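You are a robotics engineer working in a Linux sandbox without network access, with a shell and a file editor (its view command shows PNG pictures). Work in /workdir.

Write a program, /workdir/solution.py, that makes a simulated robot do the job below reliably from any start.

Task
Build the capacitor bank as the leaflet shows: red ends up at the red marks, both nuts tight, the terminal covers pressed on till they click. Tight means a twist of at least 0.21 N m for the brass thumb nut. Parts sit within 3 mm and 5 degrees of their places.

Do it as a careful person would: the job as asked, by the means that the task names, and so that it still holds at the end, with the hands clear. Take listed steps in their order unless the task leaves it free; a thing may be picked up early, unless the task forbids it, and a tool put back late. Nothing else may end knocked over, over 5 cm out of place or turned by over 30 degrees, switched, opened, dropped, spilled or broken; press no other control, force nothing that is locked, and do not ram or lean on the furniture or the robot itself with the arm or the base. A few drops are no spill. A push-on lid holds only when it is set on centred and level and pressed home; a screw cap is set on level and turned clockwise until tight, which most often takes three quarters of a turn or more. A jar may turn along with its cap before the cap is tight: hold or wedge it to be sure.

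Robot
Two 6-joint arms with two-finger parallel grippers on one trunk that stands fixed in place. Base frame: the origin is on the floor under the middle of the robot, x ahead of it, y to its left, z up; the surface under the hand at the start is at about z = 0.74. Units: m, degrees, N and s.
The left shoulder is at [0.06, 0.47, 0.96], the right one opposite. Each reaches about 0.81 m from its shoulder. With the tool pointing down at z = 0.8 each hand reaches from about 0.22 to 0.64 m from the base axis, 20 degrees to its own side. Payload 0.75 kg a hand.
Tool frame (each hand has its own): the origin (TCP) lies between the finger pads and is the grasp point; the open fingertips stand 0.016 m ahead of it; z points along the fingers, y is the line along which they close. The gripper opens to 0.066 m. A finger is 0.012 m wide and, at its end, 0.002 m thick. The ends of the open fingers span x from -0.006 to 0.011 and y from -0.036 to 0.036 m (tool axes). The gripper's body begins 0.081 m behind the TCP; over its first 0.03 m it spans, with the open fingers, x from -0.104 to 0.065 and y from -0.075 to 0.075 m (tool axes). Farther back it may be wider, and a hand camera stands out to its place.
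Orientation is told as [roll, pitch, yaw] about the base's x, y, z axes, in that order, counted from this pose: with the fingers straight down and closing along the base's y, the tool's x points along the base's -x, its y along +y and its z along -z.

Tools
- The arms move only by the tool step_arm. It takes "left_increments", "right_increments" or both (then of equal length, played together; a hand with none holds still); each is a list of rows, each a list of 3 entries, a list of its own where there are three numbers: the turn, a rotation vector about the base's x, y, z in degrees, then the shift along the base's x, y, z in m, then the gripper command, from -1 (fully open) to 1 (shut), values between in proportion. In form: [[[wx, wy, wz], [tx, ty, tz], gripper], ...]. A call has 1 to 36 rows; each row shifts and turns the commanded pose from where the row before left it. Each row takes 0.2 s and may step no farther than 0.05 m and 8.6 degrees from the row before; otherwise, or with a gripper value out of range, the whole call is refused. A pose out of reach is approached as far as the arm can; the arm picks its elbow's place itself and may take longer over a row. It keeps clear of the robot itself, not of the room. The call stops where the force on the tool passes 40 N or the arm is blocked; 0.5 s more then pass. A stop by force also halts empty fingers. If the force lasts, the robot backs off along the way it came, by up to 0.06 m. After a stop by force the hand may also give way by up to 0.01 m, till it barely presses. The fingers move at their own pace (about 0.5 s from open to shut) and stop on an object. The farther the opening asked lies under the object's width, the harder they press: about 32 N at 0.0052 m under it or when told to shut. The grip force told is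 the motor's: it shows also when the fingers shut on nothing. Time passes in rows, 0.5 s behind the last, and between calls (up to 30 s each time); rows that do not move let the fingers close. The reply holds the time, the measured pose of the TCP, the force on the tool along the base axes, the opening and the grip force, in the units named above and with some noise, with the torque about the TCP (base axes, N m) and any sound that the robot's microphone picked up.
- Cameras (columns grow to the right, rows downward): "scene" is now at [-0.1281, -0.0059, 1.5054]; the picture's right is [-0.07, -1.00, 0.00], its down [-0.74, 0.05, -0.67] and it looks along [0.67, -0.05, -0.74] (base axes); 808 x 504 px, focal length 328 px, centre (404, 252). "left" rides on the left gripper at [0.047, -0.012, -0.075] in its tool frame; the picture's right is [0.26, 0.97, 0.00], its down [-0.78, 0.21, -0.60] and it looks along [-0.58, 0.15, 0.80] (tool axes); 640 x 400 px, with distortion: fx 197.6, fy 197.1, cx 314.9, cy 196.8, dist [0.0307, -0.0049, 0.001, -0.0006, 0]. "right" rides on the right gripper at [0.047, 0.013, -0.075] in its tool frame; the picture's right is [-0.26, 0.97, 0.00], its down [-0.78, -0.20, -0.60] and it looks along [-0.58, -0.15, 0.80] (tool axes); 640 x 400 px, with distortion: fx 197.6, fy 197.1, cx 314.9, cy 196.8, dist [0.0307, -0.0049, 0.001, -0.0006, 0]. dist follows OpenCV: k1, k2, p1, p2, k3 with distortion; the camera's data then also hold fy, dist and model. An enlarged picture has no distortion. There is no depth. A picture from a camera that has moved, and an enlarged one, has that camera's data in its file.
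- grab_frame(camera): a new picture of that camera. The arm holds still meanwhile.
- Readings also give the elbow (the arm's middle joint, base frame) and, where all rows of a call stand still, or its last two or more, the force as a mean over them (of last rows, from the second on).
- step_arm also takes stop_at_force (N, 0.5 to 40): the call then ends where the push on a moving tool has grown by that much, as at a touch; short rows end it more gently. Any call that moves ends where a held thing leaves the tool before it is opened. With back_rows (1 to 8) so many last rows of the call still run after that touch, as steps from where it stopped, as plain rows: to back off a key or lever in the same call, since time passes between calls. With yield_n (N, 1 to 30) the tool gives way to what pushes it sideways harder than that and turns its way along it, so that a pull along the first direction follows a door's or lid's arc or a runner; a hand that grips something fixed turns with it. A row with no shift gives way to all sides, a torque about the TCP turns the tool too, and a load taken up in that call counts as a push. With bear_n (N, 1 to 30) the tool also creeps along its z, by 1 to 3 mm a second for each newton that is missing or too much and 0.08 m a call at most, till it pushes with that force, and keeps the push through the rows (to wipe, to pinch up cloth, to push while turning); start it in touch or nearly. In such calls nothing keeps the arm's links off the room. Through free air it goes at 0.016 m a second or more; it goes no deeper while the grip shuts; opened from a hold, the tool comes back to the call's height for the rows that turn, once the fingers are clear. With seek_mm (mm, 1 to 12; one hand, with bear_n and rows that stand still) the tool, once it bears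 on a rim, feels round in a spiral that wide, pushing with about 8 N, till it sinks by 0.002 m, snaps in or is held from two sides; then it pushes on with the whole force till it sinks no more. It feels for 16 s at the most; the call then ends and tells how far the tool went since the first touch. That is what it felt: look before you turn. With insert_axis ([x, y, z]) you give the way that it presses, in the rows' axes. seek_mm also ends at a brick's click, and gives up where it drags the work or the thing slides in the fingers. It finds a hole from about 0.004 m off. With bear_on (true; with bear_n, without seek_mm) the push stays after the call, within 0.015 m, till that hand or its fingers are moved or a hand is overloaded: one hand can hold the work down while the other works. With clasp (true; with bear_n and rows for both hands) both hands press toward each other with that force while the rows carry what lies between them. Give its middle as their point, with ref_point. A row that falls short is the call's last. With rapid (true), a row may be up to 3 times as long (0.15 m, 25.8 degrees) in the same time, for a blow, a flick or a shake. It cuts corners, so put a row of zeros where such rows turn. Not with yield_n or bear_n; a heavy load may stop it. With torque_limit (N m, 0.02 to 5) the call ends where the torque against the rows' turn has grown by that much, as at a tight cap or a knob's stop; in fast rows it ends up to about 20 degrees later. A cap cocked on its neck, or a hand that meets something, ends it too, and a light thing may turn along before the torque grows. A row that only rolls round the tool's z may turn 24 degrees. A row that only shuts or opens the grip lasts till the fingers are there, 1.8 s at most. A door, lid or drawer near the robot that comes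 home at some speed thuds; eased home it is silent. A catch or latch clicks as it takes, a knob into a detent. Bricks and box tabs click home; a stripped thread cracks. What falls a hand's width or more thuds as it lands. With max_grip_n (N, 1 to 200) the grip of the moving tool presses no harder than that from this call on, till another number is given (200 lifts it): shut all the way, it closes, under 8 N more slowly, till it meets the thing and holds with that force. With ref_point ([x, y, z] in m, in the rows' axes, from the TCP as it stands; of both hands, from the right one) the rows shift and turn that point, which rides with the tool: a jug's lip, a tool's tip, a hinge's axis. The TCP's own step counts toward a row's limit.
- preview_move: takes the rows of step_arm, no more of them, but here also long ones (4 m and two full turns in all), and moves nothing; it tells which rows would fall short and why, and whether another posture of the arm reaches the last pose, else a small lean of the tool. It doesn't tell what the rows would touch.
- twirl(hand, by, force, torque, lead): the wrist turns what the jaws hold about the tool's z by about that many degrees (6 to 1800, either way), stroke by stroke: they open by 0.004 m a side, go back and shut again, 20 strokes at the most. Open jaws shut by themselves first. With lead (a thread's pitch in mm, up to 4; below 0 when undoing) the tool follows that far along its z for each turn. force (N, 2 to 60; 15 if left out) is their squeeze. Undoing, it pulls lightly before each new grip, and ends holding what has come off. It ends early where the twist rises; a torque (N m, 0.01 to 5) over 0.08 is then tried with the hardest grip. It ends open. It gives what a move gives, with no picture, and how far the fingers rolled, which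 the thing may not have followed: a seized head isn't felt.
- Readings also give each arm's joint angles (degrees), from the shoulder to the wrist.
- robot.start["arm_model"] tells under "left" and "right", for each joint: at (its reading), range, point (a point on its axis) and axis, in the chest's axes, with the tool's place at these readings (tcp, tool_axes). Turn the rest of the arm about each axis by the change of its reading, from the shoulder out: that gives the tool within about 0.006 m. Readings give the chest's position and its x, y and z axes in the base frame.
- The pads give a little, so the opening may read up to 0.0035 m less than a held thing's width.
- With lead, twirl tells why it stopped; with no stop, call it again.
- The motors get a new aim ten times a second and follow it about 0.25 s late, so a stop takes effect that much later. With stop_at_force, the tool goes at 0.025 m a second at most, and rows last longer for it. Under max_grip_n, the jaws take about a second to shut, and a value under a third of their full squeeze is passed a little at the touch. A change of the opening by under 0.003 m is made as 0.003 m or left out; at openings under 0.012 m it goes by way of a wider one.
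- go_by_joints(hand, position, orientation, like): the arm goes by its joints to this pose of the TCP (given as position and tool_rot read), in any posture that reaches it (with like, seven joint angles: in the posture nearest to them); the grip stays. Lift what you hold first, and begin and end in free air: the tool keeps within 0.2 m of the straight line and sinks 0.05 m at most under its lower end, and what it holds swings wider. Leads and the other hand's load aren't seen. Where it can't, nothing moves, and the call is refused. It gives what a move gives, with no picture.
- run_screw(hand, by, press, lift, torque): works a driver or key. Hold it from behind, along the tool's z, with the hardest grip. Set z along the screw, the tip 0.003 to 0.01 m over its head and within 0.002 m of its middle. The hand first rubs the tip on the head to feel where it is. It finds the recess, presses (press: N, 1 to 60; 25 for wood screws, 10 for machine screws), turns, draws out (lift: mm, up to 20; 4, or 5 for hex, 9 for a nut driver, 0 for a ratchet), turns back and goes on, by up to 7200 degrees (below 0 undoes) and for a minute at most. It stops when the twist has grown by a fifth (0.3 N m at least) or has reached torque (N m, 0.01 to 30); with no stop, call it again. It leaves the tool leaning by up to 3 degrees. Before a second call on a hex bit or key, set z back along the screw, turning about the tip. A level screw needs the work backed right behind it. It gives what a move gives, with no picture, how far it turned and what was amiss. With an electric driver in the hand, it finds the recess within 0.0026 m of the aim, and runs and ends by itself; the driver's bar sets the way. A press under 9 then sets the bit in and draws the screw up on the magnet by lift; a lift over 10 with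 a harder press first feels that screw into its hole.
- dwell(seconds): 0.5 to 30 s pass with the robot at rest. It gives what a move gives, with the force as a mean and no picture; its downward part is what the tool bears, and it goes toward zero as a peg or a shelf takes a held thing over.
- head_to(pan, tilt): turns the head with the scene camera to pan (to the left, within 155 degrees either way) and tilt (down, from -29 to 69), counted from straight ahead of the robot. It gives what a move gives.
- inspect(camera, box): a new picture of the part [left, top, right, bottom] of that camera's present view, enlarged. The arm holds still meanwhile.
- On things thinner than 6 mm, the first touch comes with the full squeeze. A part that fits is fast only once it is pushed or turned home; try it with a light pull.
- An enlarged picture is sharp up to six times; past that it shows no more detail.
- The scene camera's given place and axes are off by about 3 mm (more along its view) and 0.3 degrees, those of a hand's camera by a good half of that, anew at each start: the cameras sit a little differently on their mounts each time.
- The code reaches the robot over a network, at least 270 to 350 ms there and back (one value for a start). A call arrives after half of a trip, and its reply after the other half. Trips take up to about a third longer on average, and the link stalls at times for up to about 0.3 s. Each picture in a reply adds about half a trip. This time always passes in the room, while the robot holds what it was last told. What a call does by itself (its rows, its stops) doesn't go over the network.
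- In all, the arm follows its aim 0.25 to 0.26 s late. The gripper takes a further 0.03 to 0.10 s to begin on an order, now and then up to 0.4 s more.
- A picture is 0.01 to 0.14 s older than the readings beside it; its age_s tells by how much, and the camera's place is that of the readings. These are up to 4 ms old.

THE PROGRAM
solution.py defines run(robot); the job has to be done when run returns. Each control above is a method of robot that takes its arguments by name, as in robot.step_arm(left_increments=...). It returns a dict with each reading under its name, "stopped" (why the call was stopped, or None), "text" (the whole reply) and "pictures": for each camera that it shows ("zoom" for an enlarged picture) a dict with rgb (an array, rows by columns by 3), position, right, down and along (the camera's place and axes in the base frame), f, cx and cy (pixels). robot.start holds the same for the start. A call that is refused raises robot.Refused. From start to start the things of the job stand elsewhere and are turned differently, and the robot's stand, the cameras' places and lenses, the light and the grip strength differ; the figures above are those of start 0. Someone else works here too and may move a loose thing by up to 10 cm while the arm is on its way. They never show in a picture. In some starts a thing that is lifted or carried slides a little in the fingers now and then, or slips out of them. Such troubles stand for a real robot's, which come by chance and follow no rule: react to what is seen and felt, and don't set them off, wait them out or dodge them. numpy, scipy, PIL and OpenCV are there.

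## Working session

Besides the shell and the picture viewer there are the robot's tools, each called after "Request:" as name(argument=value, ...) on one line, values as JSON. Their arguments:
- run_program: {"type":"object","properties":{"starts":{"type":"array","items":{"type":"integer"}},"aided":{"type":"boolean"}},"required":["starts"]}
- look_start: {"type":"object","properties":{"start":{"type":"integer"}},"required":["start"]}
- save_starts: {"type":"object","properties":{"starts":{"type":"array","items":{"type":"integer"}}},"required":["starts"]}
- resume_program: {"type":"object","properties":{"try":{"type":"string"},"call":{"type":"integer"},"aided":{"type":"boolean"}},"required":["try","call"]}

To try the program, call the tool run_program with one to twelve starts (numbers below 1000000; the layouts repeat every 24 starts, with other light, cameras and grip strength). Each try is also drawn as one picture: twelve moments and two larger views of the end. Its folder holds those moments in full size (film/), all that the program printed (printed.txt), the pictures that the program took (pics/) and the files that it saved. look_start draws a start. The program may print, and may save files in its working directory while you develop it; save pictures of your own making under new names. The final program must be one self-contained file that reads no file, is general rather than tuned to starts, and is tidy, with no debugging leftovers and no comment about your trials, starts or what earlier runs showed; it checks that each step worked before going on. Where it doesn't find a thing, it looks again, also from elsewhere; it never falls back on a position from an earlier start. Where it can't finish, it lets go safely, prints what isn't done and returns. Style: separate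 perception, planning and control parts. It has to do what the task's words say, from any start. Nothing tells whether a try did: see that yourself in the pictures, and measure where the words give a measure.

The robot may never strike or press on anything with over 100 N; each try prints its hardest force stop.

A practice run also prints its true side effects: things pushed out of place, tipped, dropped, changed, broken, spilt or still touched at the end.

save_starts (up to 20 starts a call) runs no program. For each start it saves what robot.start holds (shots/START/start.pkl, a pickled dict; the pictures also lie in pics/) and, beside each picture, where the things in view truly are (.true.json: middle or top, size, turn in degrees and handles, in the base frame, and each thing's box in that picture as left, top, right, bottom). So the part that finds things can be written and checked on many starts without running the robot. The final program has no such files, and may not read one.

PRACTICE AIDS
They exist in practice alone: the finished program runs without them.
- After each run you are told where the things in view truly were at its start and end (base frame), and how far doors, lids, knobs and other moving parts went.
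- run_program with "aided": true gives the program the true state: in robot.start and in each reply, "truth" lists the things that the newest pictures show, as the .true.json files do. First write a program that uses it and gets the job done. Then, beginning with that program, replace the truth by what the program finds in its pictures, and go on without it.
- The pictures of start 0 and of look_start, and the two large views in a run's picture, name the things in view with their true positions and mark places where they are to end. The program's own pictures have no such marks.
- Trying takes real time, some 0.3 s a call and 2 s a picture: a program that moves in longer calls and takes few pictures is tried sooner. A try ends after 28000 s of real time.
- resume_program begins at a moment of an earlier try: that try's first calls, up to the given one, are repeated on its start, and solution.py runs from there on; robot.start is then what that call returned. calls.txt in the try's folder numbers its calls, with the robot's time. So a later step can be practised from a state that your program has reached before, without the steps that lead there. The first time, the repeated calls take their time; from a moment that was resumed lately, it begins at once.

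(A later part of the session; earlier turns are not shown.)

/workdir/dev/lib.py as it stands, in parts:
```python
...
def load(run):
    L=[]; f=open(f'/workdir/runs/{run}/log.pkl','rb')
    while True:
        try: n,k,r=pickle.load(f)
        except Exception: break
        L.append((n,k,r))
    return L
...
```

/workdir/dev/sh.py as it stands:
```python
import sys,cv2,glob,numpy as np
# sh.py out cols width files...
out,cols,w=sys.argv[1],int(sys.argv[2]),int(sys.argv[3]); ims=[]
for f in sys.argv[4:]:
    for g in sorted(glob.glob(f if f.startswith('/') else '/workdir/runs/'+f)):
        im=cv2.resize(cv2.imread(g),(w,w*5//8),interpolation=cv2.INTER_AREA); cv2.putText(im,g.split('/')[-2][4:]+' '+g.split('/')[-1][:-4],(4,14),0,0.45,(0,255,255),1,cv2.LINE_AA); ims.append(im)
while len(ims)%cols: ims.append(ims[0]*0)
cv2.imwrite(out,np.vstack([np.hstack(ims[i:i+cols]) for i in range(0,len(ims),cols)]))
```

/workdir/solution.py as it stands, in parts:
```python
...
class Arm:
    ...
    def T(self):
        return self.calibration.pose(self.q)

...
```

Request:
run_program(starts=[0,1,2,4])

```text
start 0: the program ran to its end; ended at 658 s after 496 calls; force stops 0; side effects: none; picture: runs/026_start0/film.png
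truly, at the start (base frame, m): capacitor cell middle [0.32, 0.221, 0.763], turned 1.0 degrees; capacitor cell middle [0.471, 0.228, 0.792], turned 74.0 degrees; capacitor cell middle [0.355, 0.043, 0.763], turned -65.0 degrees; capacitor cell middle [0.395, 0.152, 0.792], turned 102.0 degrees; capacitor cell middle [0.657, 0.183, 0.763], turned -54.0 degrees; capacitor cell middle [0.547, 0.228, 0.792], turned 130.0 degrees; link bar middle [0.329, -0.099, 0.756], turned 3.0 degrees; link bar middle [0.331, -0.151, 0.756], turned 0.0 degrees; link bar middle [0.332, -0.203, 0.756], turned 2.0 degrees; link bar middle [0.334, -0.255, 0.756], turned 4.0 degrees; link bar middle [0.336, -0.307, 0.756], turned 1.0 degrees; cell spacer middle [0.564, -0.163, 0.759], turned -87.0 degrees; clamp bar middle [0.641, -0.159, 0.761], turned -87.0 degrees; red terminal middle [0.621, -0.399, 0.756], turned -8.0 degrees; white terminal middle [0.519, -0.456, 0.756], turned -137.0 degrees; red terminal cover middle [0.406, -0.404, 0.751], turned -105.0 degrees
truly, at the end (base frame, m): capacitor cell middle [0.32, 0.221, 0.763], turned 1.0 degrees; capacitor cell middle [0.471, 0.228, 0.792], turned 74.0 degrees; capacitor cell middle [0.355, 0.043, 0.763], turned -65.0 degrees; capacitor cell middle [0.395, 0.152, 0.792], turned 102.0 degrees; capacitor cell middle [0.657, 0.183, 0.763], turned -54.0 degrees; capacitor cell middle [0.547, 0.228, 0.792], turned 130.0 degrees; link bar middle [0.329, -0.099, 0.756], turned 3.0 degrees; link bar middle [0.331, -0.151, 0.756], turned 0.0 degrees; link bar middle [0.332, -0.203, 0.756], turned 2.0 degrees; link bar middle [0.334, -0.255, 0.756], turned 4.0 degrees; link bar middle [0.336, -0.307, 0.756], turned 1.0 degrees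; cell spacer middle [0.564, -0.163, 0.759], turned -87.0 degrees; clamp bar middle [0.641, -0.159, 0.761], turned -87.0 degrees; red terminal cover middle [0.406, -0.404, 0.751], turned -105.0 degrees; brass thumb nut middle [0.315, -0.397, 0.746], turned -9.0 degrees; black terminal cover middle [0.35, -0.476, 0.751], turned -64.0 degrees

start 1: the program ran to its end; ended at 684 s after 496 calls; force stops 0; side effects: none; picture: runs/026_start1/film.png
truly, at the start (base frame, m): capacitor cell middle [0.312, 0.274, 0.763], turned 149.0 degrees; capacitor cell middle [0.471, 0.228, 0.792], turned 74.0 degrees; capacitor cell middle [0.384, 0.044, 0.763], turned 109.0 degrees; capacitor cell middle [0.395, 0.152, 0.792], turned 102.0 degrees; capacitor cell middle [0.678, 0.145, 0.763], turned -29.0 degrees; capacitor cell middle [0.547, 0.228, 0.792], turned 130.0 degrees; link bar middle [0.329, -0.117, 0.756], turned 5.0 degrees; link bar middle [0.333, -0.168, 0.756], turned 2.0 degrees; link bar middle [0.337, -0.22, 0.756], turned 4.0 degrees; link bar middle [0.341, -0.272, 0.756], turned 6.0 degrees; link bar middle [0.344, -0.324, 0.756], turned 3.0 degrees; cell spacer middle [0.565, -0.13, 0.759], turned -93.0 degrees; clamp bar middle [0.642, -0.134, 0.761], turned -93.0 degrees; red terminal middle [0.665, -0.42, 0.756], turned -38.0 degrees; white terminal middle [0.575, -0.433, 0.756], turned 63.0 degrees; red terminal cover middle [0.505, -0.394, 0.751], turned 80.0 degrees
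truly, at the end (base frame, m): capacitor cell middle [0.312, 0.274, 0.763], turned 149.0 degrees; capacitor cell middle [0.471, 0.228, 0.792], turned 74.0 degrees; capacitor cell middle [0.384, 0.044, 0.763], turned 109.0 degrees; capacitor cell middle [0.395, 0.152, 0.792], turned 102.0 degrees; capacitor cell middle [0.678, 0.145, 0.763], turned -29.0 degrees; capacitor cell middle [0.547, 0.228, 0.792], turned 130.0 degrees; link bar middle [0.329, -0.117, 0.756], turned 5.0 degrees; link bar middle [0.333, -0.168, 0.756], turned 2.0 degrees; link bar middle [0.337, -0.22, 0.756], turned 4.0 degrees; link bar middle [0.341, -0.272, 0.756], turned 6.0 degrees; link bar middle [0.344, -0.324, 0.756], turned 3.0 degrees; cell spacer middle [0.565, -0.13, 0.759], turned -93.0 degrees; clamp bar middle [0.642, -0.134, 0.761], turned -93.0 degrees; red terminal cover middle [0.505, -0.394, 0.751], turned 80.0 degrees; brass thumb nut middle [0.427, -0.432, 0.746], turned -71.0 degrees; black terminal cover middle [0.439, -0.492, 0.751], turned -120.0 degrees

start 2: the program ran to its end; ended at 644 s after 496 calls; force stops 0; side effects: none; picture: runs/026_start2/film.png
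truly, at the start (base frame, m): capacitor cell middle [0.319, 0.196, 0.763], turned 101.0 degrees; capacitor cell middle [0.498, 0.245, 0.792], turned 72.0 degrees; capacitor cell middle [0.326, 0.064, 0.763], turned 26.0 degrees; capacitor cell middle [0.419, 0.171, 0.792], turned 100.0 degrees; capacitor cell middle [0.666, 0.183, 0.763], turned 106.0 degrees; capacitor cell middle [0.574, 0.242, 0.792], turned 128.0 degrees; link bar middle [0.375, -0.031, 0.756], turned -2.0 degrees; link bar middle [0.372, -0.083, 0.756], turned -5.0 degrees; link bar middle [0.369, -0.135, 0.756], turned -3.0 degrees; link bar middle [0.366, -0.187, 0.756], turned -1.0 degrees; link bar middle [0.364, -0.239, 0.756], turned -4.0 degrees; cell spacer middle [0.566, -0.11, 0.759], turned -88.0 degrees; clamp bar middle [0.642, -0.107, 0.761], turned -88.0 degrees; red terminal middle [0.549, -0.413, 0.756], turned 109.0 degrees; white terminal middle [0.617, -0.49, 0.756], turned 70.0 degrees; red terminal cover middle [0.387, -0.357, 0.751], turned -169.0 degrees
truly, at the end (base frame, m): capacitor cell middle [0.319, 0.196, 0.763], turned 101.0 degrees; capacitor cell middle [0.498, 0.245, 0.792], turned 72.0 degrees; capacitor cell middle [0.326, 0.064, 0.763], turned 26.0 degrees; capacitor cell middle [0.419, 0.171, 0.792], turned 100.0 degrees; capacitor cell middle [0.666, 0.183, 0.763], turned 106.0 degrees; capacitor cell middle [0.574, 0.242, 0.792], turned 128.0 degrees; link bar middle [0.375, -0.031, 0.756], turned -2.0 degrees; link bar middle [0.372, -0.083, 0.756], turned -5.0 degrees; link bar middle [0.369, -0.135, 0.756], turned -3.0 degrees; link bar middle [0.366, -0.187, 0.756], turned -1.0 degrees; link bar middle [0.364, -0.239, 0.756], turned -4.0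 degrees; cell spacer middle [0.566, -0.11, 0.759], turned -88.0 degrees; clamp bar middle [0.642, -0.107, 0.761], turned -88.0 degrees; red terminal middle [0.549, -0.413, 0.756], turned 109.0 degrees; red terminal cover middle [0.387, -0.357, 0.751], turned -169.0 degrees; brass thumb nut middle [0.492, -0.404, 0.746], turned 39.0 degrees

start 4: the program ran to its end; ended at 640 s after 496 calls; force stops 0; side effects: none; picture: runs/026_start4/film.png
truly, at the start (base frame, m): capacitor cell middle [0.582, 0.287, 0.763], turned -148.0 degrees; capacitor cell middle [0.41, 0.279, 0.792], turned 73.0 degrees; capacitor cell middle [0.609, 0.186, 0.763], turned 116.0 degrees; capacitor cell middle [0.333, 0.203, 0.792], turned 101.0 degrees; capacitor cell middle [0.284, 0.084, 0.763], turned -78.0 degrees; capacitor cell middle [0.486, 0.278, 0.792], turned 129.0 degrees; link bar middle [0.319, -0.023, 0.756], turned -5.0 degrees; link bar middle [0.313, -0.075, 0.756], turned -8.0 degrees; link bar middle [0.307, -0.126, 0.756], turned -6.0 degrees; link bar middle [0.301, -0.178, 0.756], turned -4.0 degrees; link bar middle [0.295, -0.23, 0.756], turned -7.0 degrees; cell spacer middle [0.509, -0.086, 0.759], turned -91.0 degrees; clamp bar middle [0.586, -0.088, 0.761], turned -91.0 degrees; red terminal middle [0.4, -0.33, 0.756], turned -34.0 degrees; white terminal middle [0.534, -0.335, 0.756], turned 95.0 degrees; red terminal cover middle [0.356, -0.385, 0.751], turned -162.0 degrees
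truly, at the end (base frame, m): capacitor cell middle [0.582, 0.287, 0.763], turned -148.0 degrees; capacitor cell middle [0.41, 0.279, 0.792], turned 73.0 degrees; capacitor cell middle [0.609, 0.186, 0.763], turned 116.0 degrees; capacitor cell middle [0.333, 0.203, 0.792], turned 101.0 degrees; capacitor cell middle [0.284, 0.084, 0.763], turned -78.0 degrees; capacitor cell middle [0.486, 0.278, 0.792], turned 129.0 degrees; link bar middle [0.319, -0.023, 0.756], turned -5.0 degrees; link bar middle [0.313, -0.075, 0.756], turned -8.0 degrees; link bar middle [0.307, -0.126, 0.756], turned -6.0 degrees; link bar middle [0.301, -0.178, 0.756], turned -4.0 degrees; link bar middle [0.295, -0.23, 0.756], turned -7.0 degrees; cell spacer middle [0.509, -0.086, 0.759], turned -91.0 degrees; clamp bar middle [0.586, -0.088, 0.761], turned -91.0 degrees; red terminal middle [0.4, -0.33, 0.756], turned -34.0 degrees; white terminal middle [0.534, -0.335, 0.756], turned 95.0 degrees; red terminal cover middle [0.356, -0.385, 0.751], turned -162.0 degrees
```

```bash
cd /workdir/dev; python3 - <<'E'
import pickle,glob,numpy as np,os
np.set_printoptions(precision=2,suppress=True,linewidth=200)
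Rs=[pickle.load(open(f,'rb')) for f in sorted(glob.glob('/workdir/runs/026_*/R.pkl'))]
for k in range(3):
    for v in range(6):
        E=np.concatenate([R[k,v] for R in Rs]); print(k,'play',v//2,'new' if v%2 else 'old',np.sqrt((E**2).mean(0)).T.ravel(), (E[:,:,0]<0.7).mean(0))
for d in sorted(glob.glob('/workdir/runs/026_*')): print(d,os.path.getmtime(d+'/solution.py')%10000,os.path.getmtime(d+'/notes.txt')%10000)
E
```

```text
0 play 0 old [1.31 0.97 0.84 1.47 1.13 0.98 0.43 0.31 0.28] [0.31 0.39 0.58]
0 play 0 new [1.42 1.05 0.77 1.3  0.98 0.68 0.86 0.86 0.84] [0.31 0.47 0.67]
0 play 1 old [1.19 1.01 0.92 1.23 1.07 0.8  0.38 0.36 0.31] [0.33 0.42 0.5 ]
0 play 1 new [1.04 0.92 0.75 0.88 0.7  0.77 0.7  0.76 0.74] [0.28 0.47 0.64]
0 play 2 old [1.49 1.39 1.15 1.13 1.03 1.05 0.49 0.43 0.39] [0.19 0.25 0.42]
0 play 2 new [1.31 1.32 1.11 1.33 0.91 0.81 0.84 0.87 0.86] [0.33 0.28 0.44]
1 play 0 old [1.48 1.16 1.01 2.19 1.81 1.69 0.44 0.35 0.33] [0.22 0.36 0.42]
1 play 0 new [1.49 1.01 1.19 2.65 1.79 1.63 0.66 0.65 0.66] [0.19 0.56 0.36]
1 play 1 old [1.53 1.42 1.1  2.42 2.13 2.04 0.42 0.43 0.34] [0.19 0.28 0.39]
1 play 1 new [1.32 1.24 0.93 2.3  1.75 1.11 0.66 0.61 0.62] [0.33 0.39 0.39]
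1 play 2 old [1.71 1.55 1.68 1.97 1.72 1.82 0.47 0.47 0.48] [0.25 0.17 0.25]
1 play 2 new [1.5  1.57 1.19 1.84 1.74 1.41 0.65 0.72 0.63] [0.33 0.19 0.28]
2 play 0 old [1.61 1.45 1.18 2.47 2.83 2.04 0.48 0.37 0.38] [0.22 0.28 0.42]
2 play 0 new [1.57 1.25 1.25 2.87 1.97 1.73 0.67 0.65 0.7 ] [0.28 0.31 0.19]
2 play 1 old [0.96 1.22 1.23 2.06 2.13 1.83 0.35 0.35 0.39] [0.36 0.39 0.36]
2 play 1 new [1.26 1.31 1.16 2.43 1.82 1.78 0.69 0.63 0.56] [0.36 0.33 0.36]
2 play 2 old [1.46 1.45 1.43 1.61 1.89 1.91 0.42 0.49 0.48] [0.17 0.17 0.31]
2 play 2 new [1.43 1.56 1.09 2.18 2.4  1.53 0.73 0.64 0.62] [0.25 0.19 0.39]
/workdir/runs/026_start0 3496.82293009758 3858.982033252716
/workdir/runs/026_start1 3496.6510310173035 3872.1098988056183
/workdir/runs/026_start2 3496.3748540878296 3850.5826625823975
/workdir/runs/026_start4 3497.0090668201447 3850.4458980560303
```

```bash
cd /workdir/dev; python3 sh.py /tmp/a.jpg 3 640 '022_start1/o076[89]*' '022_start1/o0772*' '022_start1/o0799*' '022_start1/o0810*' '022_start1/o0886*'
```

```text
(no output)
```

View /tmp/a.jpg

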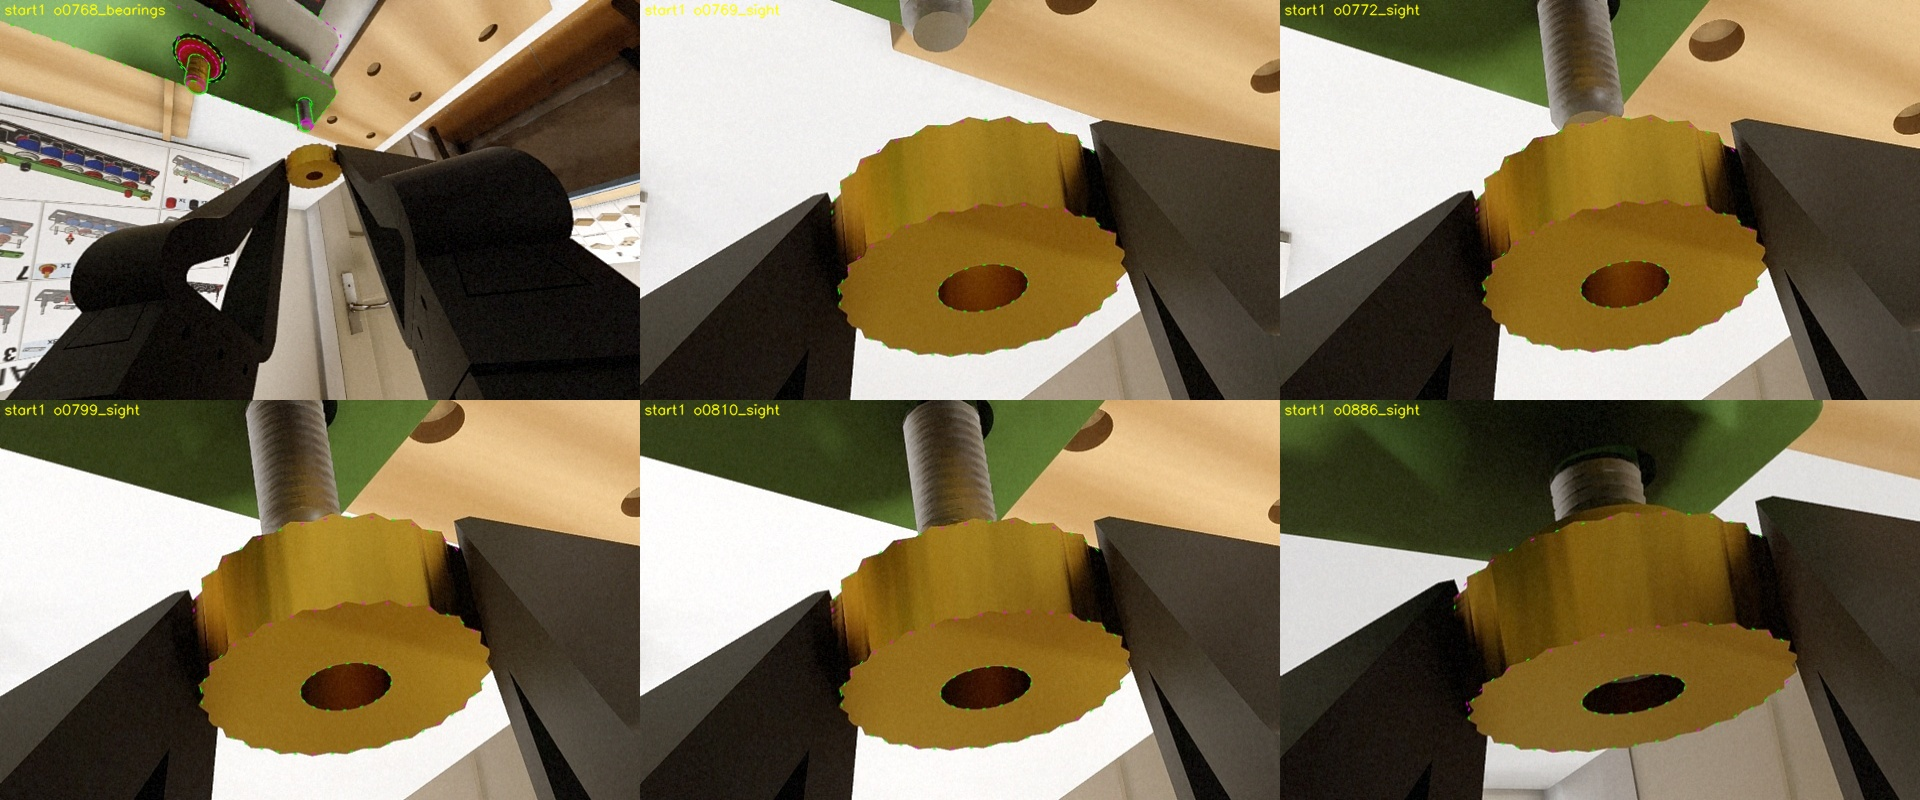

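```bash
cd /workdir/dev; ls; wc -l src/*; cat build.sh; cat hook.py
```

```text
B0.pkl
B1.pkl
a.png
a.txt
an1.py
an10.py
an11.py
an12.py
an13.py
an14.py
an15.py
an16.py
an2.py
an3.py
an4.py
an4b.py
an4c.py
an6.pkl
an6.py
an6b.py
an6c.py
an9.py
b.txt
build.sh
bundle.py
cal0.py
cal1.py
cal2.py
cfg.py
exp1.py
exp10.py
exp11.py
exp12.py
exp13.py
exp14.py
exp15.py
exp16.py
exp2.py
exp3.py
exp4.py
exp5.py
exp6.py
exp7.py
exp8.py
exp9.py
f_008_start6.jpg
f_008_start6.pkl
f_009_start1.jpg
f_009_start1.pkl
f_009_start10.jpg
f_009_start10.pkl
f_009_start11.jpg
f_009_start11.pkl
f_009_start13.jpg
f_009_start13.pkl
f_009_start2.jpg
f_009_start2.pkl
f_009_start7.jpg
f_009_start7.pkl
fing.py
fing2.py
fitlathe.py
g0.png
g1.png
g2.png
g3.png
g4.png
hold.py
hook.py
kin.py
lay.py
leads.npy
leaf.py
lib.py
ls5.py
mock.py
nt
ov0.py
parts0.py
parts1.py
plot.py
sh.py
sheet.py
sheet0.png
sheet10.png
simple.py
src
stats.py
t_find.py
t_plan.py
tools.py
tri.py
truth.txt
vis0.py
   95 src/00_head.py
  180 src/10_shapes.py
   80 src/15_parts.py
  308 src/20_vision.py
  150 src/25_finder.py
  111 src/40_arm.py
   69 src/45_room.py
  218 src/50_grips.py
  224 src/60_control.py
   94 src/70_job.py
  218 src/75_work.py
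   65 src/77_fasten.py
 1812 total
#!/bin/bash
# build.sh EXPERIMENT.py : development build;  build.sh : final build
cd /workdir/dev
python3 - "$@" <<'P'
import sys,glob
s='\n\n'.join(open(f).read().rstrip()+'\n' for f in sorted(glob.glob('src/*.py')))
if len(sys.argv)>1:
    s+='\n\n'+open('hook.py').read()+'\n'+'\n'.join(open(f).read() for f in sys.argv[1:])
else:
    s=''.join(l for l in s.splitlines(True) if '#DEV' not in l)
compile(s,'solution.py','exec')
open('/workdir/solution.py','w').write(s)
P
# ---------------- development harness (never in the final program) ----------------
import pickle, time, traceback, sys, base64, zlib
np.set_printoptions(precision=2,suppress=True,linewidth=200)
class Logged:
    def __init__(s,robot):
        s.robot=robot; s.start=robot.start; s.Refused=robot.Refused; s.n=0; s.f=open('log.pkl','wb'); s.t0=time.time(); s.t=0
        pickle.dump(('start',{},robot.start),s.f)
    def __getattr__(s,name):
        if name.startswith('__'): raise AttributeError(name)
        def call(**k):
            s.n+=1
            w=time.time(); r=getattr(s.robot,name)(**k); s.t=r.get('t',s.t)
            rr=dict(r,real=time.time()-w)
            if rr.get('pictures'): rr['pictures']={c:{**p,'rgb':cv2.imencode('.jpg',p['rgb'],[1,97,cv2.IMWRITE_JPEG_SAMPLING_FACTOR,cv2.IMWRITE_JPEG_SAMPLING_FACTOR_444])[1]} for c,p in rr['pictures'].items()}
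            pickle.dump((name,k,rr),s.f); s.f.flush()
            extra=[l for l in r.get('text','').split('\n') if not l.startswith(('left_','right_','chest','head pan','t:','taken','left joints','right joints','stops so far')) and l.strip()] if name not in('grab_frame','inspect') else []
            if extra or r.get('stopped'): note('  !',name,r.get('stopped'),extra)
            return r
        return call
ROBOT=None; NOTES=open('notes.txt','w')
def note(*a):
    print(f'[{ROBOT.n if ROBOT else 0}]',*a,file=NOTES,flush=True)
def tw(t): return np.round(np.r_[t[:3]*1e3,t[3:]/DEG],1)
def overlay(tr,name,crop=False):
    v=tr.view; im=(255*np.clip(v.rgb,0,1)[:,:,::-1]**0.8).astype(np.uint8).copy()
    if len(tr.rows):
        off,sure=tr.match(2.5)
        for p,n,a,s in zip(tr.pixels,tr.normal,off,sure):
            c=(0,255,0) if s>0.2 and abs(a)<1.2 else (255,0,255); t=n[::-1]*(1,-1)*1.5
            cv2.line(im,tuple(np.round((p-t)*8).astype(int).tolist()),tuple(np.round((p+t)*8).astype(int).tolist()),c,1,cv2.LINE_AA,3)
    cv2.imwrite(f'o{ROBOT.n:04d}_{name}.jpg',im)

RESUME=None
def _ids(robot):
    d={('shape',k):v for k,v in SHAPES.items()}; d.update({('f',k):v for k,v in FINGERS.items()})
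    d.update({('g',k):v for k,v in globals().items() if isinstance(v,(type,Shape)) and k[0].isupper()}); d['robot',0]=robot
    return d
def checkpoint(obj,label):
    back={id(v):k for k,v in _ids(ROBOT).items()}
    class P(pickle.Pickler):
        def persistent_id(s,o): return back.get(id(o))
    with open(f'state_{ROBOT.n}.pkl','wb') as f: P(f).dump((ROBOT.n,obj))
    note('=====',label,f't={ROBOT.t:.0f} real={time.time()-ROBOT.t0:.0f}')
def case(name,view,*args):
    back={id(v):k for k,v in _ids(ROBOT).items()}
    class P(pickle.Pickler):
        def persistent_id(s,o): return back.get(id(o))
    rgb=view.rgb; view.rgb=cv2.imencode('.jpg',np.clip(rgb*200,0,255).round().astype(np.uint8),[1,98,cv2.IMWRITE_JPEG_SAMPLING_FACTOR,cv2.IMWRITE_JPEG_SAMPLING_FACTOR_444])[1]
    with open(f'c{ROBOT.n:04d}_{name}.pkl','wb') as f: P(f).dump((view,)+args)
    view.rgb=rgb
def restore(path):
    d=_ids(ROBOT)
    class U(pickle.Unpickler):
        def persistent_load(s,k): return d[tuple(k)]
    ROBOT.n,obj=U(open(path,'rb')).load()
    return obj

def renew(B):
    old=B.places; B.places=leaflet()
    for a,b in zip(old,B.places): b.part=a.part
def run(robot):
    global ROBOT; ROBOT=robot=Logged(robot)
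    try: job(robot)
    except Exception: note(traceback.format_exc())
```

```bash
cd /workdir/dev/src; cat 00_head.py 10_shapes.py 15_parts.py
```

```text
"""Builds the capacitor bank of the leaflet with two arms.

The file has five parts: geometry, the shapes of the parts, perception, planning and control.
Lengths are in metres and angles in radians, except in the shape tables, which are in millimetres.
"""
import functools
import itertools

import cv2
import numpy as np
from scipy.spatial import ConvexHull
from scipy.spatial.transform import Rotation

cv2.setNumThreads(1)

# ======================================================================================
# Geometry
# ======================================================================================

MM = 1e-3
DEG = np.pi / 180
X, Y, Z = np.eye(3)


def unit(v):
    v = np.asarray(v, float)
    return v / np.maximum(np.linalg.norm(v, axis=-1, keepdims=True), 1e-12)


def size(v):
    return float(np.linalg.norm(v))


def turn(rotvec):
    return Rotation.from_rotvec(rotvec).as_matrix()


def rotvec(R):
    return Rotation.from_matrix(R).as_rotvec()


def swing(a, b):
    """The least rotation that takes direction a to direction b."""
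    axis = np.cross(a, b)
    if size(axis) < 1e-9:
        axis = np.cross(a, X if abs(unit(a)[0]) < 0.9 else Y) * 1e-9
    return turn(unit(axis) * np.arctan2(size(axis), np.dot(a, b)))


def angle(a, b):
    return float(np.arctan2(size(np.cross(a, b)), np.dot(a, b)))


def pose(p=(0, 0, 0), R=None):
    T = np.eye(4)
    T[:3, 3] = p
    if R is not None:
        T[:3, :3] = R
    return T


def inverse(T):
    return pose(-T[:3, :3].T @ T[:3, 3], T[:3, :3].T)


def carry(T, points):
    return np.asarray(points) @ T[:3, :3].T + T[:3, 3]


def shifted(T, shift):
    return pose(T[:3, 3] + shift, T[:3, :3])


def turned(T, R, pivot):
    return pose(pivot + R @ (T[:3, 3] - pivot), R @ T[:3, :3])


def nudged(T, twist):
    """T after a twist: a shift, then a rotation vector about T's origin, both in base axes."""
    return pose(T[:3, 3] + twist[:3], turn(twist[3:]) @ T[:3, :3])


def twist_between(A, B):
    return np.r_[B[:3, 3] - A[:3, 3], rotvec(B[:3, :3] @ A[:3, :3].T)]


def slack(shift_mm, turn_deg, axes=None):
    """How far a pose may be off, as columns of twists (one standard deviation each)."""
    spread = np.r_[np.ones(3) * shift_mm * MM, np.ones(3) * turn_deg * DEG]
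    basis = np.kron(np.eye(2), np.eye(3) if axes is None else axes) * spread
    return basis[:, spread > 0]


def covariance(basis):
    return basis @ basis.T
# ======================================================================================
# Shapes of the parts (millimetres)
# ======================================================================================

# The colour qualities by which an edge is told from its background.
PALE, DARK, RED, BLUE, GREEN, BRASS, STEEL, PLAIN = range(8)   # a plain edge shows only from close by
NONE = -1
TELLING = [BLUE, RED, GREEN, BRASS, DARK, STEEL, PALE, NONE]   # of two tints that meet, the earlier tells more


class Drum:
    """An upright solid cylinder."""

    def __init__(self, x, y, radius, low, high):
        self.centre = np.array([x, y]) * MM
        self.radius, self.low, self.high = radius * MM, low * MM, high * MM

    def blocks(self, start, ray):
        flat, run = start[:, :2] - self.centre, ray[:, :2]
        a, b = (run * run).sum(1) + 1e-15, (flat * run).sum(1)
        root = b * b - a * ((flat * flat).sum(1) - self.radius ** 2)
        half = np.sqrt(np.maximum(root, 0))
        rise = np.where(np.abs(ray[:, 2]) < 1e-9, 1e-9, ray[:, 2])
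        ends = (np.array([[self.low], [self.high]]) - start[:, 2]) / rise
        enter = np.maximum(np.maximum((-b - half) / a, ends.min(0)), 0)
        leave = np.minimum(np.minimum((-b + half) / a, ends.max(0)), 1)
        return (root > 0) & (enter < leave)

    def distance(self, points):
        side = np.linalg.norm(points[..., :2] - self.centre, axis=-1) - self.radius
        end = np.maximum(self.low - points[..., 2], points[..., 2] - self.high)
        return np.hypot(np.maximum(side, 0), np.maximum(end, 0)) + np.minimum(np.maximum(side, end), 0)

    def surface(self, step):
        heights = np.linspace(self.low, self.high, int((self.high - self.low) / step) + 2)
        rings = [(self.radius, z) for z in heights] + [(r, z) for r in np.arange(0, self.radius, step) for z in heights[[0, -1]]]
        return np.array([(*(self.centre + r * np.array([np.cos(a), np.sin(a)])), z)
                         for r, z in rings for a in np.arange(0, 2 * np.pi, step / max(r, step))])


class Hull:
    """A convex solid, which may have upright round holes (x, y, radius)."""

    def __init__(self, corners, holes=(), margin=0.0):
        self.corners = np.array(corners, float) * MM
        self.planes = np.unique(ConvexHull(self.corners).equations.round(7), axis=0)
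        self.planes[:, 3] -= margin * MM
        self.holes = np.array(holes, float).reshape(-1, 3) * MM

    def blocks(self, start, ray):
        height = start @ self.planes[:, :3].T + self.planes[:, 3]
        rate = ray @ self.planes[:, :3].T
        at = -height / np.where(np.abs(rate) < 1e-12, 1e-12, rate)
        enter = np.where(rate <= -1e-12, at, 0).max(1).clip(0)
        leave = np.where(rate > -1e-12, at, 1).min(1).clip(None, 1)
        hit = enter < leave
        for x, y, radius in self.holes:
            ends = [start[:, :2] + t[:, None] * ray[:, :2] - (x, y) for t in (enter, leave)]
            hit &= np.linalg.norm(ends, axis=2).max(0) > radius
        return hit

    def distance(self, points):
        return (points @ self.planes[:, :3].T + self.planes[:, 3]).max(-1)

    def surface(self, step):
        points = [self.corners]
        for triangle in self.corners[ConvexHull(self.corners).simplices]:
            count = int(size(np.ptp(triangle, axis=0)) / step * 1.5) + 1
            points.append(np.array([(i, j, count - i - j) for i in range(count + 1) for j in range(count + 1 - i)])
                          @ triangle / count)
        points = np.vstack(points)
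        return points[np.unique(np.round(points / step), axis=0, return_index=True)[1]]


def box(xs, ys, zs, holes=(), margin=0.0):
    return Hull(list(itertools.product(xs, ys, zs)), holes, margin)


def rectangle(x, y, half_x, half_y, corner=0.0, step=3.0):
    """Samples of an outline: places, outward normals and lengths."""
    rows = []
    for normal in np.array([[1.0, 0], [0, 1], [-1, 0], [0, -1]]):
        along = np.array([-normal[1], normal[0]])
        out, half = (half_x, half_y - corner) if normal[0] else (half_y, half_x - corner)
        count = max(1, round(2 * half / step))
        for s in (np.arange(count) + 0.5) / count * 2 - 1:
            rows.append([*((x, y) + normal * out + along * s * half), *normal, 2 * half / count])
        if corner:
            slant = unit(normal + along)
            rows.append([*((x, y) + normal * (out - corner) + along * half + slant * corner), *slant, corner])
    return np.array(rows)


def circle(x, y, radius, step=3.0, hole=False):
    count = max(16, round(2 * np.pi * radius / step))
    around = np.arange(count) * 2 * np.pi / count
    radial = np.c_[np.cos(around), np.sin(around)]
    return np.c_[(x, y) + radius * radial, -radial if hole else radial, np.full(count, 2 * np.pi * radius / count)]


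class Shape:
    """The edges, round flanks and solids of a part, in its own frame."""

    def __init__(self):
        self.edges = np.zeros((0, 22))
        self.flanks = []
        self.solids = []

    def probes(self):
        """Points all over the surface, the closer the smaller the solid."""
        return np.vstack([solid.surface(0.006 if len(self.edges) else 0.012) for solid in self.solids])

    def bounds(self):
        return self.probes.min(0), self.probes.max(0)

    def distance(self, points):
        return np.min([solid.distance(points) for solid in self.solids], 0)

    def add_edge(self, outline, z, first, second, crease=NONE):
        """An edge between two faces, each given as (normal, way into the face, tint).

        The directions are (outward, upward) pairs. Where both faces show, the first has more of the crease's tint.
        """
        count = len(outline)
        out = np.c_[outline[:, 2:4], np.zeros(count)]
        directions = [d[0] * out + d[1] * Z for face in (first, second) for d in face[:2]]
        rows = np.c_[outline[:, :2] * MM, np.full(count, z * MM), np.cross(Z, out), np.hstack(directions),
                     np.tile([first[2], second[2], crease], (count, 1)), outline[:, 4] * MM]
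        self.edges = np.vstack([self.edges, rows])

    def add_paint(self, outline, z, tint):
        self.add_edge(outline, z, ((0, 1), (-1, 0), tint), ((0, 1), (1, 0), NONE), tint)

    def add_plate(self, half_x, half_y, corner, low, high, tint, holes=(), step=3.0, crease=PALE, foot=None):
        foot = tint if foot is None else foot
        for outline in [rectangle(0, 0, half_x, half_y, corner, step)] + [circle(*h, step, True) for h in holes]:
            self.add_edge(outline, high, ((0, 1), (-1, 0), tint), ((1, 0), (0, -1), foot), crease)
            self.add_edge(outline, low, ((0, -1), (-1, 0), tint), ((1, 0), (0, 1), foot))
        self.solids.append(box((-half_x, half_x), (-half_y, half_y), (low, high), holes))
        return self

    def add_lathe(self, profile, y=0.0, step=3.0):
        """A round body. The profile runs upward as (radius, z, tint of the face that begins there)."""
        faces = []
        for (r0, z0, tint), (r1, z1, _) in zip(profile, profile[1:]):
            run = unit([r1 - r0, z1 - z0])
            faces.append(((run[1], -run[0]), run, tint))
            if z1 > z0:
                self.solids.append(Drum(0, y, min(r0, r1), z0, z1))
            if r0 == r1 and z1 - z0 > 2.5 and tint != NONE:
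                self.flanks.append((y * MM, r0 * MM, z0 * MM, z1 * MM, tint, step * MM))
        for (radius, z, _), below, above in zip(profile[1:], faces, faces[1:]):
            pair = sorted([(below[0], -below[1], below[2]), above], key=lambda face: TELLING.index(face[2]))
            crease = pair[0][2] if pair[0][2] != pair[1][2] or pair[0][2] == NONE else PLAIN
            self.add_edge(circle(0, y, radius, step), z, *pair, crease)
        return self

    def outline(self, eye):
        """The edges that face a camera at eye: places, tangents, ways into the part, tints and lengths."""
        e = self.edges
        sight = unit(eye - e[:, :3])
        first, second = (e[:, 6:9] * sight).sum(1), (e[:, 12:15] * sight).sum(1)
        tint = np.where(first > 0, np.where(second > 0, e[:, 20], e[:, 18]), np.where(second > 0, e[:, 19], NONE))
        lift = unit(e[:, 6:9] + e[:, 12:15])
        flatter = np.where((first > second)[:, None], e[:, 9:12], -e[:, 15:18])
        inward = np.where((np.minimum(first, second) > 0)[:, None], flatter, -lift)
        rows = [np.c_[e[:, :6], inward, lift, tint, e[:, 21]][tint != NONE]]
        for y, radius, low, high, tint, step in self.flanks:
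            away = eye[:2] - (0, y)
            if size(away) > radius * 1.05:
                count = max(2, round((high - low) / step))
                for side in (-1, 1):
                    around = np.arctan2(away[1], away[0]) + side * np.arccos(radius / size(away))
                    out = np.array([np.cos(around), np.sin(around), 0])
                    row = np.tile(np.r_[radius * out + y * Y, Z, -out, out, tint, (high - low) / count], (count, 1))
                    row[:, 2] = low + (np.arange(count) + 0.5) / count * (high - low)
                    rows.append(row)
        return np.vstack(rows)
# The holder's frame: origin on its floor, y along the row of cells toward the red end, z up.
SLOTS = [130 - 52 * k for k in range(6)]
POSTS = (184, -184)
POST_TOP = 118


def holder_shape():
    shape = Shape().add_plate(37.2, 204.3, 5, -14, 0, DARK, step=8, crease=NONE, foot=NONE)
    for side in (-1, 1):
        for y in POSTS:
            shape.add_paint(rectangle(25 * side, y, 8.2, 16.2), 0, RED if y > 0 else PALE)
        for y in SLOTS[0::2]:
            long, short = rectangle(33 * side, y, 1.4, 8.2, step=2), rectangle(33 * side, y, 4.5, 1.4, step=1.5)
            shape.add_paint(long[np.abs(long[:, 1] - y) > 2.5], 0, RED)
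            shape.add_paint(short[np.abs(short[:, 0] - 33 * side) > 2.5], 0, RED)
        for y in SLOTS[1::2]:
            shape.add_paint(rectangle(33 * side, y, 1.4, 8.2, step=2), 0, PALE)
        shape.solids += [box((21 * side, 28 * side), (y - 11, y + 11), (0, 15)) for y in SLOTS]
    for y in POSTS:
        shape.add_lathe([(9, 0, DARK), (9, 64, DARK), (4, 64, STEEL), (4, POST_TOP - 1.5, STEEL),
                         (3, POST_TOP, STEEL), (0, POST_TOP, NONE)], y)
    return shape


def cell_shape():
    """Origin in the middle, z toward the red end."""
    return Shape().add_lathe([
        (0, -44.5, STEEL), (4.8, -44.5, STEEL), (6, -43.3, STEEL), (6, -40, STEEL), (13, -40, STEEL), (13, -38, STEEL),
        (21, -38, STEEL), (23, -36, STEEL), (23, -26, BLUE), (23, 26, RED), (23, 36, RED), (21, 38, RED),
        (13, 38, STEEL), (13, 40, STEEL), (6, 40, STEEL), (6, 43.3, STEEL), (4.8, 44.5, STEEL), (0, 44.5, NONE)])


def terminal_shape(tint):
    return Shape().add_lathe([(0, 0, BRASS), (14, 0, BRASS), (14, 4.5, BRASS), (13.5, 5, BRASS), (9, 5, tint),
                              (9, 15.5, tint), (7.4, 17.5, tint), (4, 17.5, BRASS), (4, 31.5, BRASS),
                              (3, 33, BRASS), (0, 33, NONE)], step=2)


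def cover_shape(tint):
    return Shape().add_lathe([(0, 0, tint), (10, 0, tint), (10, 17, tint), (8.75, 20.8, tint), (0, 20.8, NONE)], step=2)


def finger_shape(side):
    """One finger in the tool's frame, with the hand shut."""
    shape = Shape()
    blade = [(6, 0, 18), (-6, 0, 18), (6, 2.5, 18), (-6, 2.5, 18), (18, 7, -36), (22, 19.5, -38), (-33, 10, -54),
             (-33, 26, -54), (20, 8, -59), (20, 26, -59)]
    knuckle = [(x, y, z) for x, z in [(18, -36), (24, -42), (26, -51), (23, -57), (0, -57)] for y in (8, 26)]
    root = itertools.product((-23, 21), (8, 26), (-57, -90))
    shape.solids = [Hull(np.array(list(corners)) * (1, side, 1), margin=1.0) for corners in (blade, knuckle, root)]
    return shape


def blocks(*solids):
    """A shape without edges: it only hides things and stands in the way."""
    shape = Shape()
    shape.solids = list(solids)
    return shape


POST_HOLES = [(0, y, 4.7) for y in POSTS]
SHAPES = {
    "holder": holder_shape(),
    "cell": cell_shape(),
    "link": Shape().add_plate(11.9, 39, 3, -2.5, 2.5, STEEL, [(0, 26, 6.8), (0, -26, 6.8)], crease=STEEL, foot=NONE),
    "spacer": Shape().add_plate(29, 198, 4, -3, 3, PALE, [(0, y, 23.7) for y in SLOTS] + POST_HOLES, 5, foot=NONE),
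    "bar": Shape().add_plate(17, 198, 4, -5, 5, GREEN, [(0, 130, 10.5), (0, -130, 10.5)] + POST_HOLES, 5),
    "red terminal": terminal_shape(RED),
    "white terminal": terminal_shape(STEEL),
    "nut": Shape().add_lathe([(0, 0, NONE), (8, 0, NONE), (8, 4, NONE), (13.5, 4, BRASS), (13.5, 12.8, BRASS),
                              (4.3, 12.8, STEEL), (0, 12.8, NONE)], step=2),
    "red cover": cover_shape(RED),
    "black cover": cover_shape(DARK),
}
FINGERS = {side: finger_shape(side) for side in (-1, 1)}
HAND = blocks(box((-104, 65), (-75, 75), (-111, -81)), box((-60, 45), (-40, 40), (-230, -111)),
              box((38, 65), (-25, 25), (-81, -64)))
LIMB = blocks(box((-32, 32), (-32, 32), (-25, 325)))
DECK = blocks(box((-400, 185), (-700, 700), (700, 835)))   # the robot's own, in the base frame
LEAFLET = blocks(Hull([(x, y, z) for x, z in [(211, -14), (355, 256), (355, -14)] for y in (-212, 212)]))   # from the holder
```

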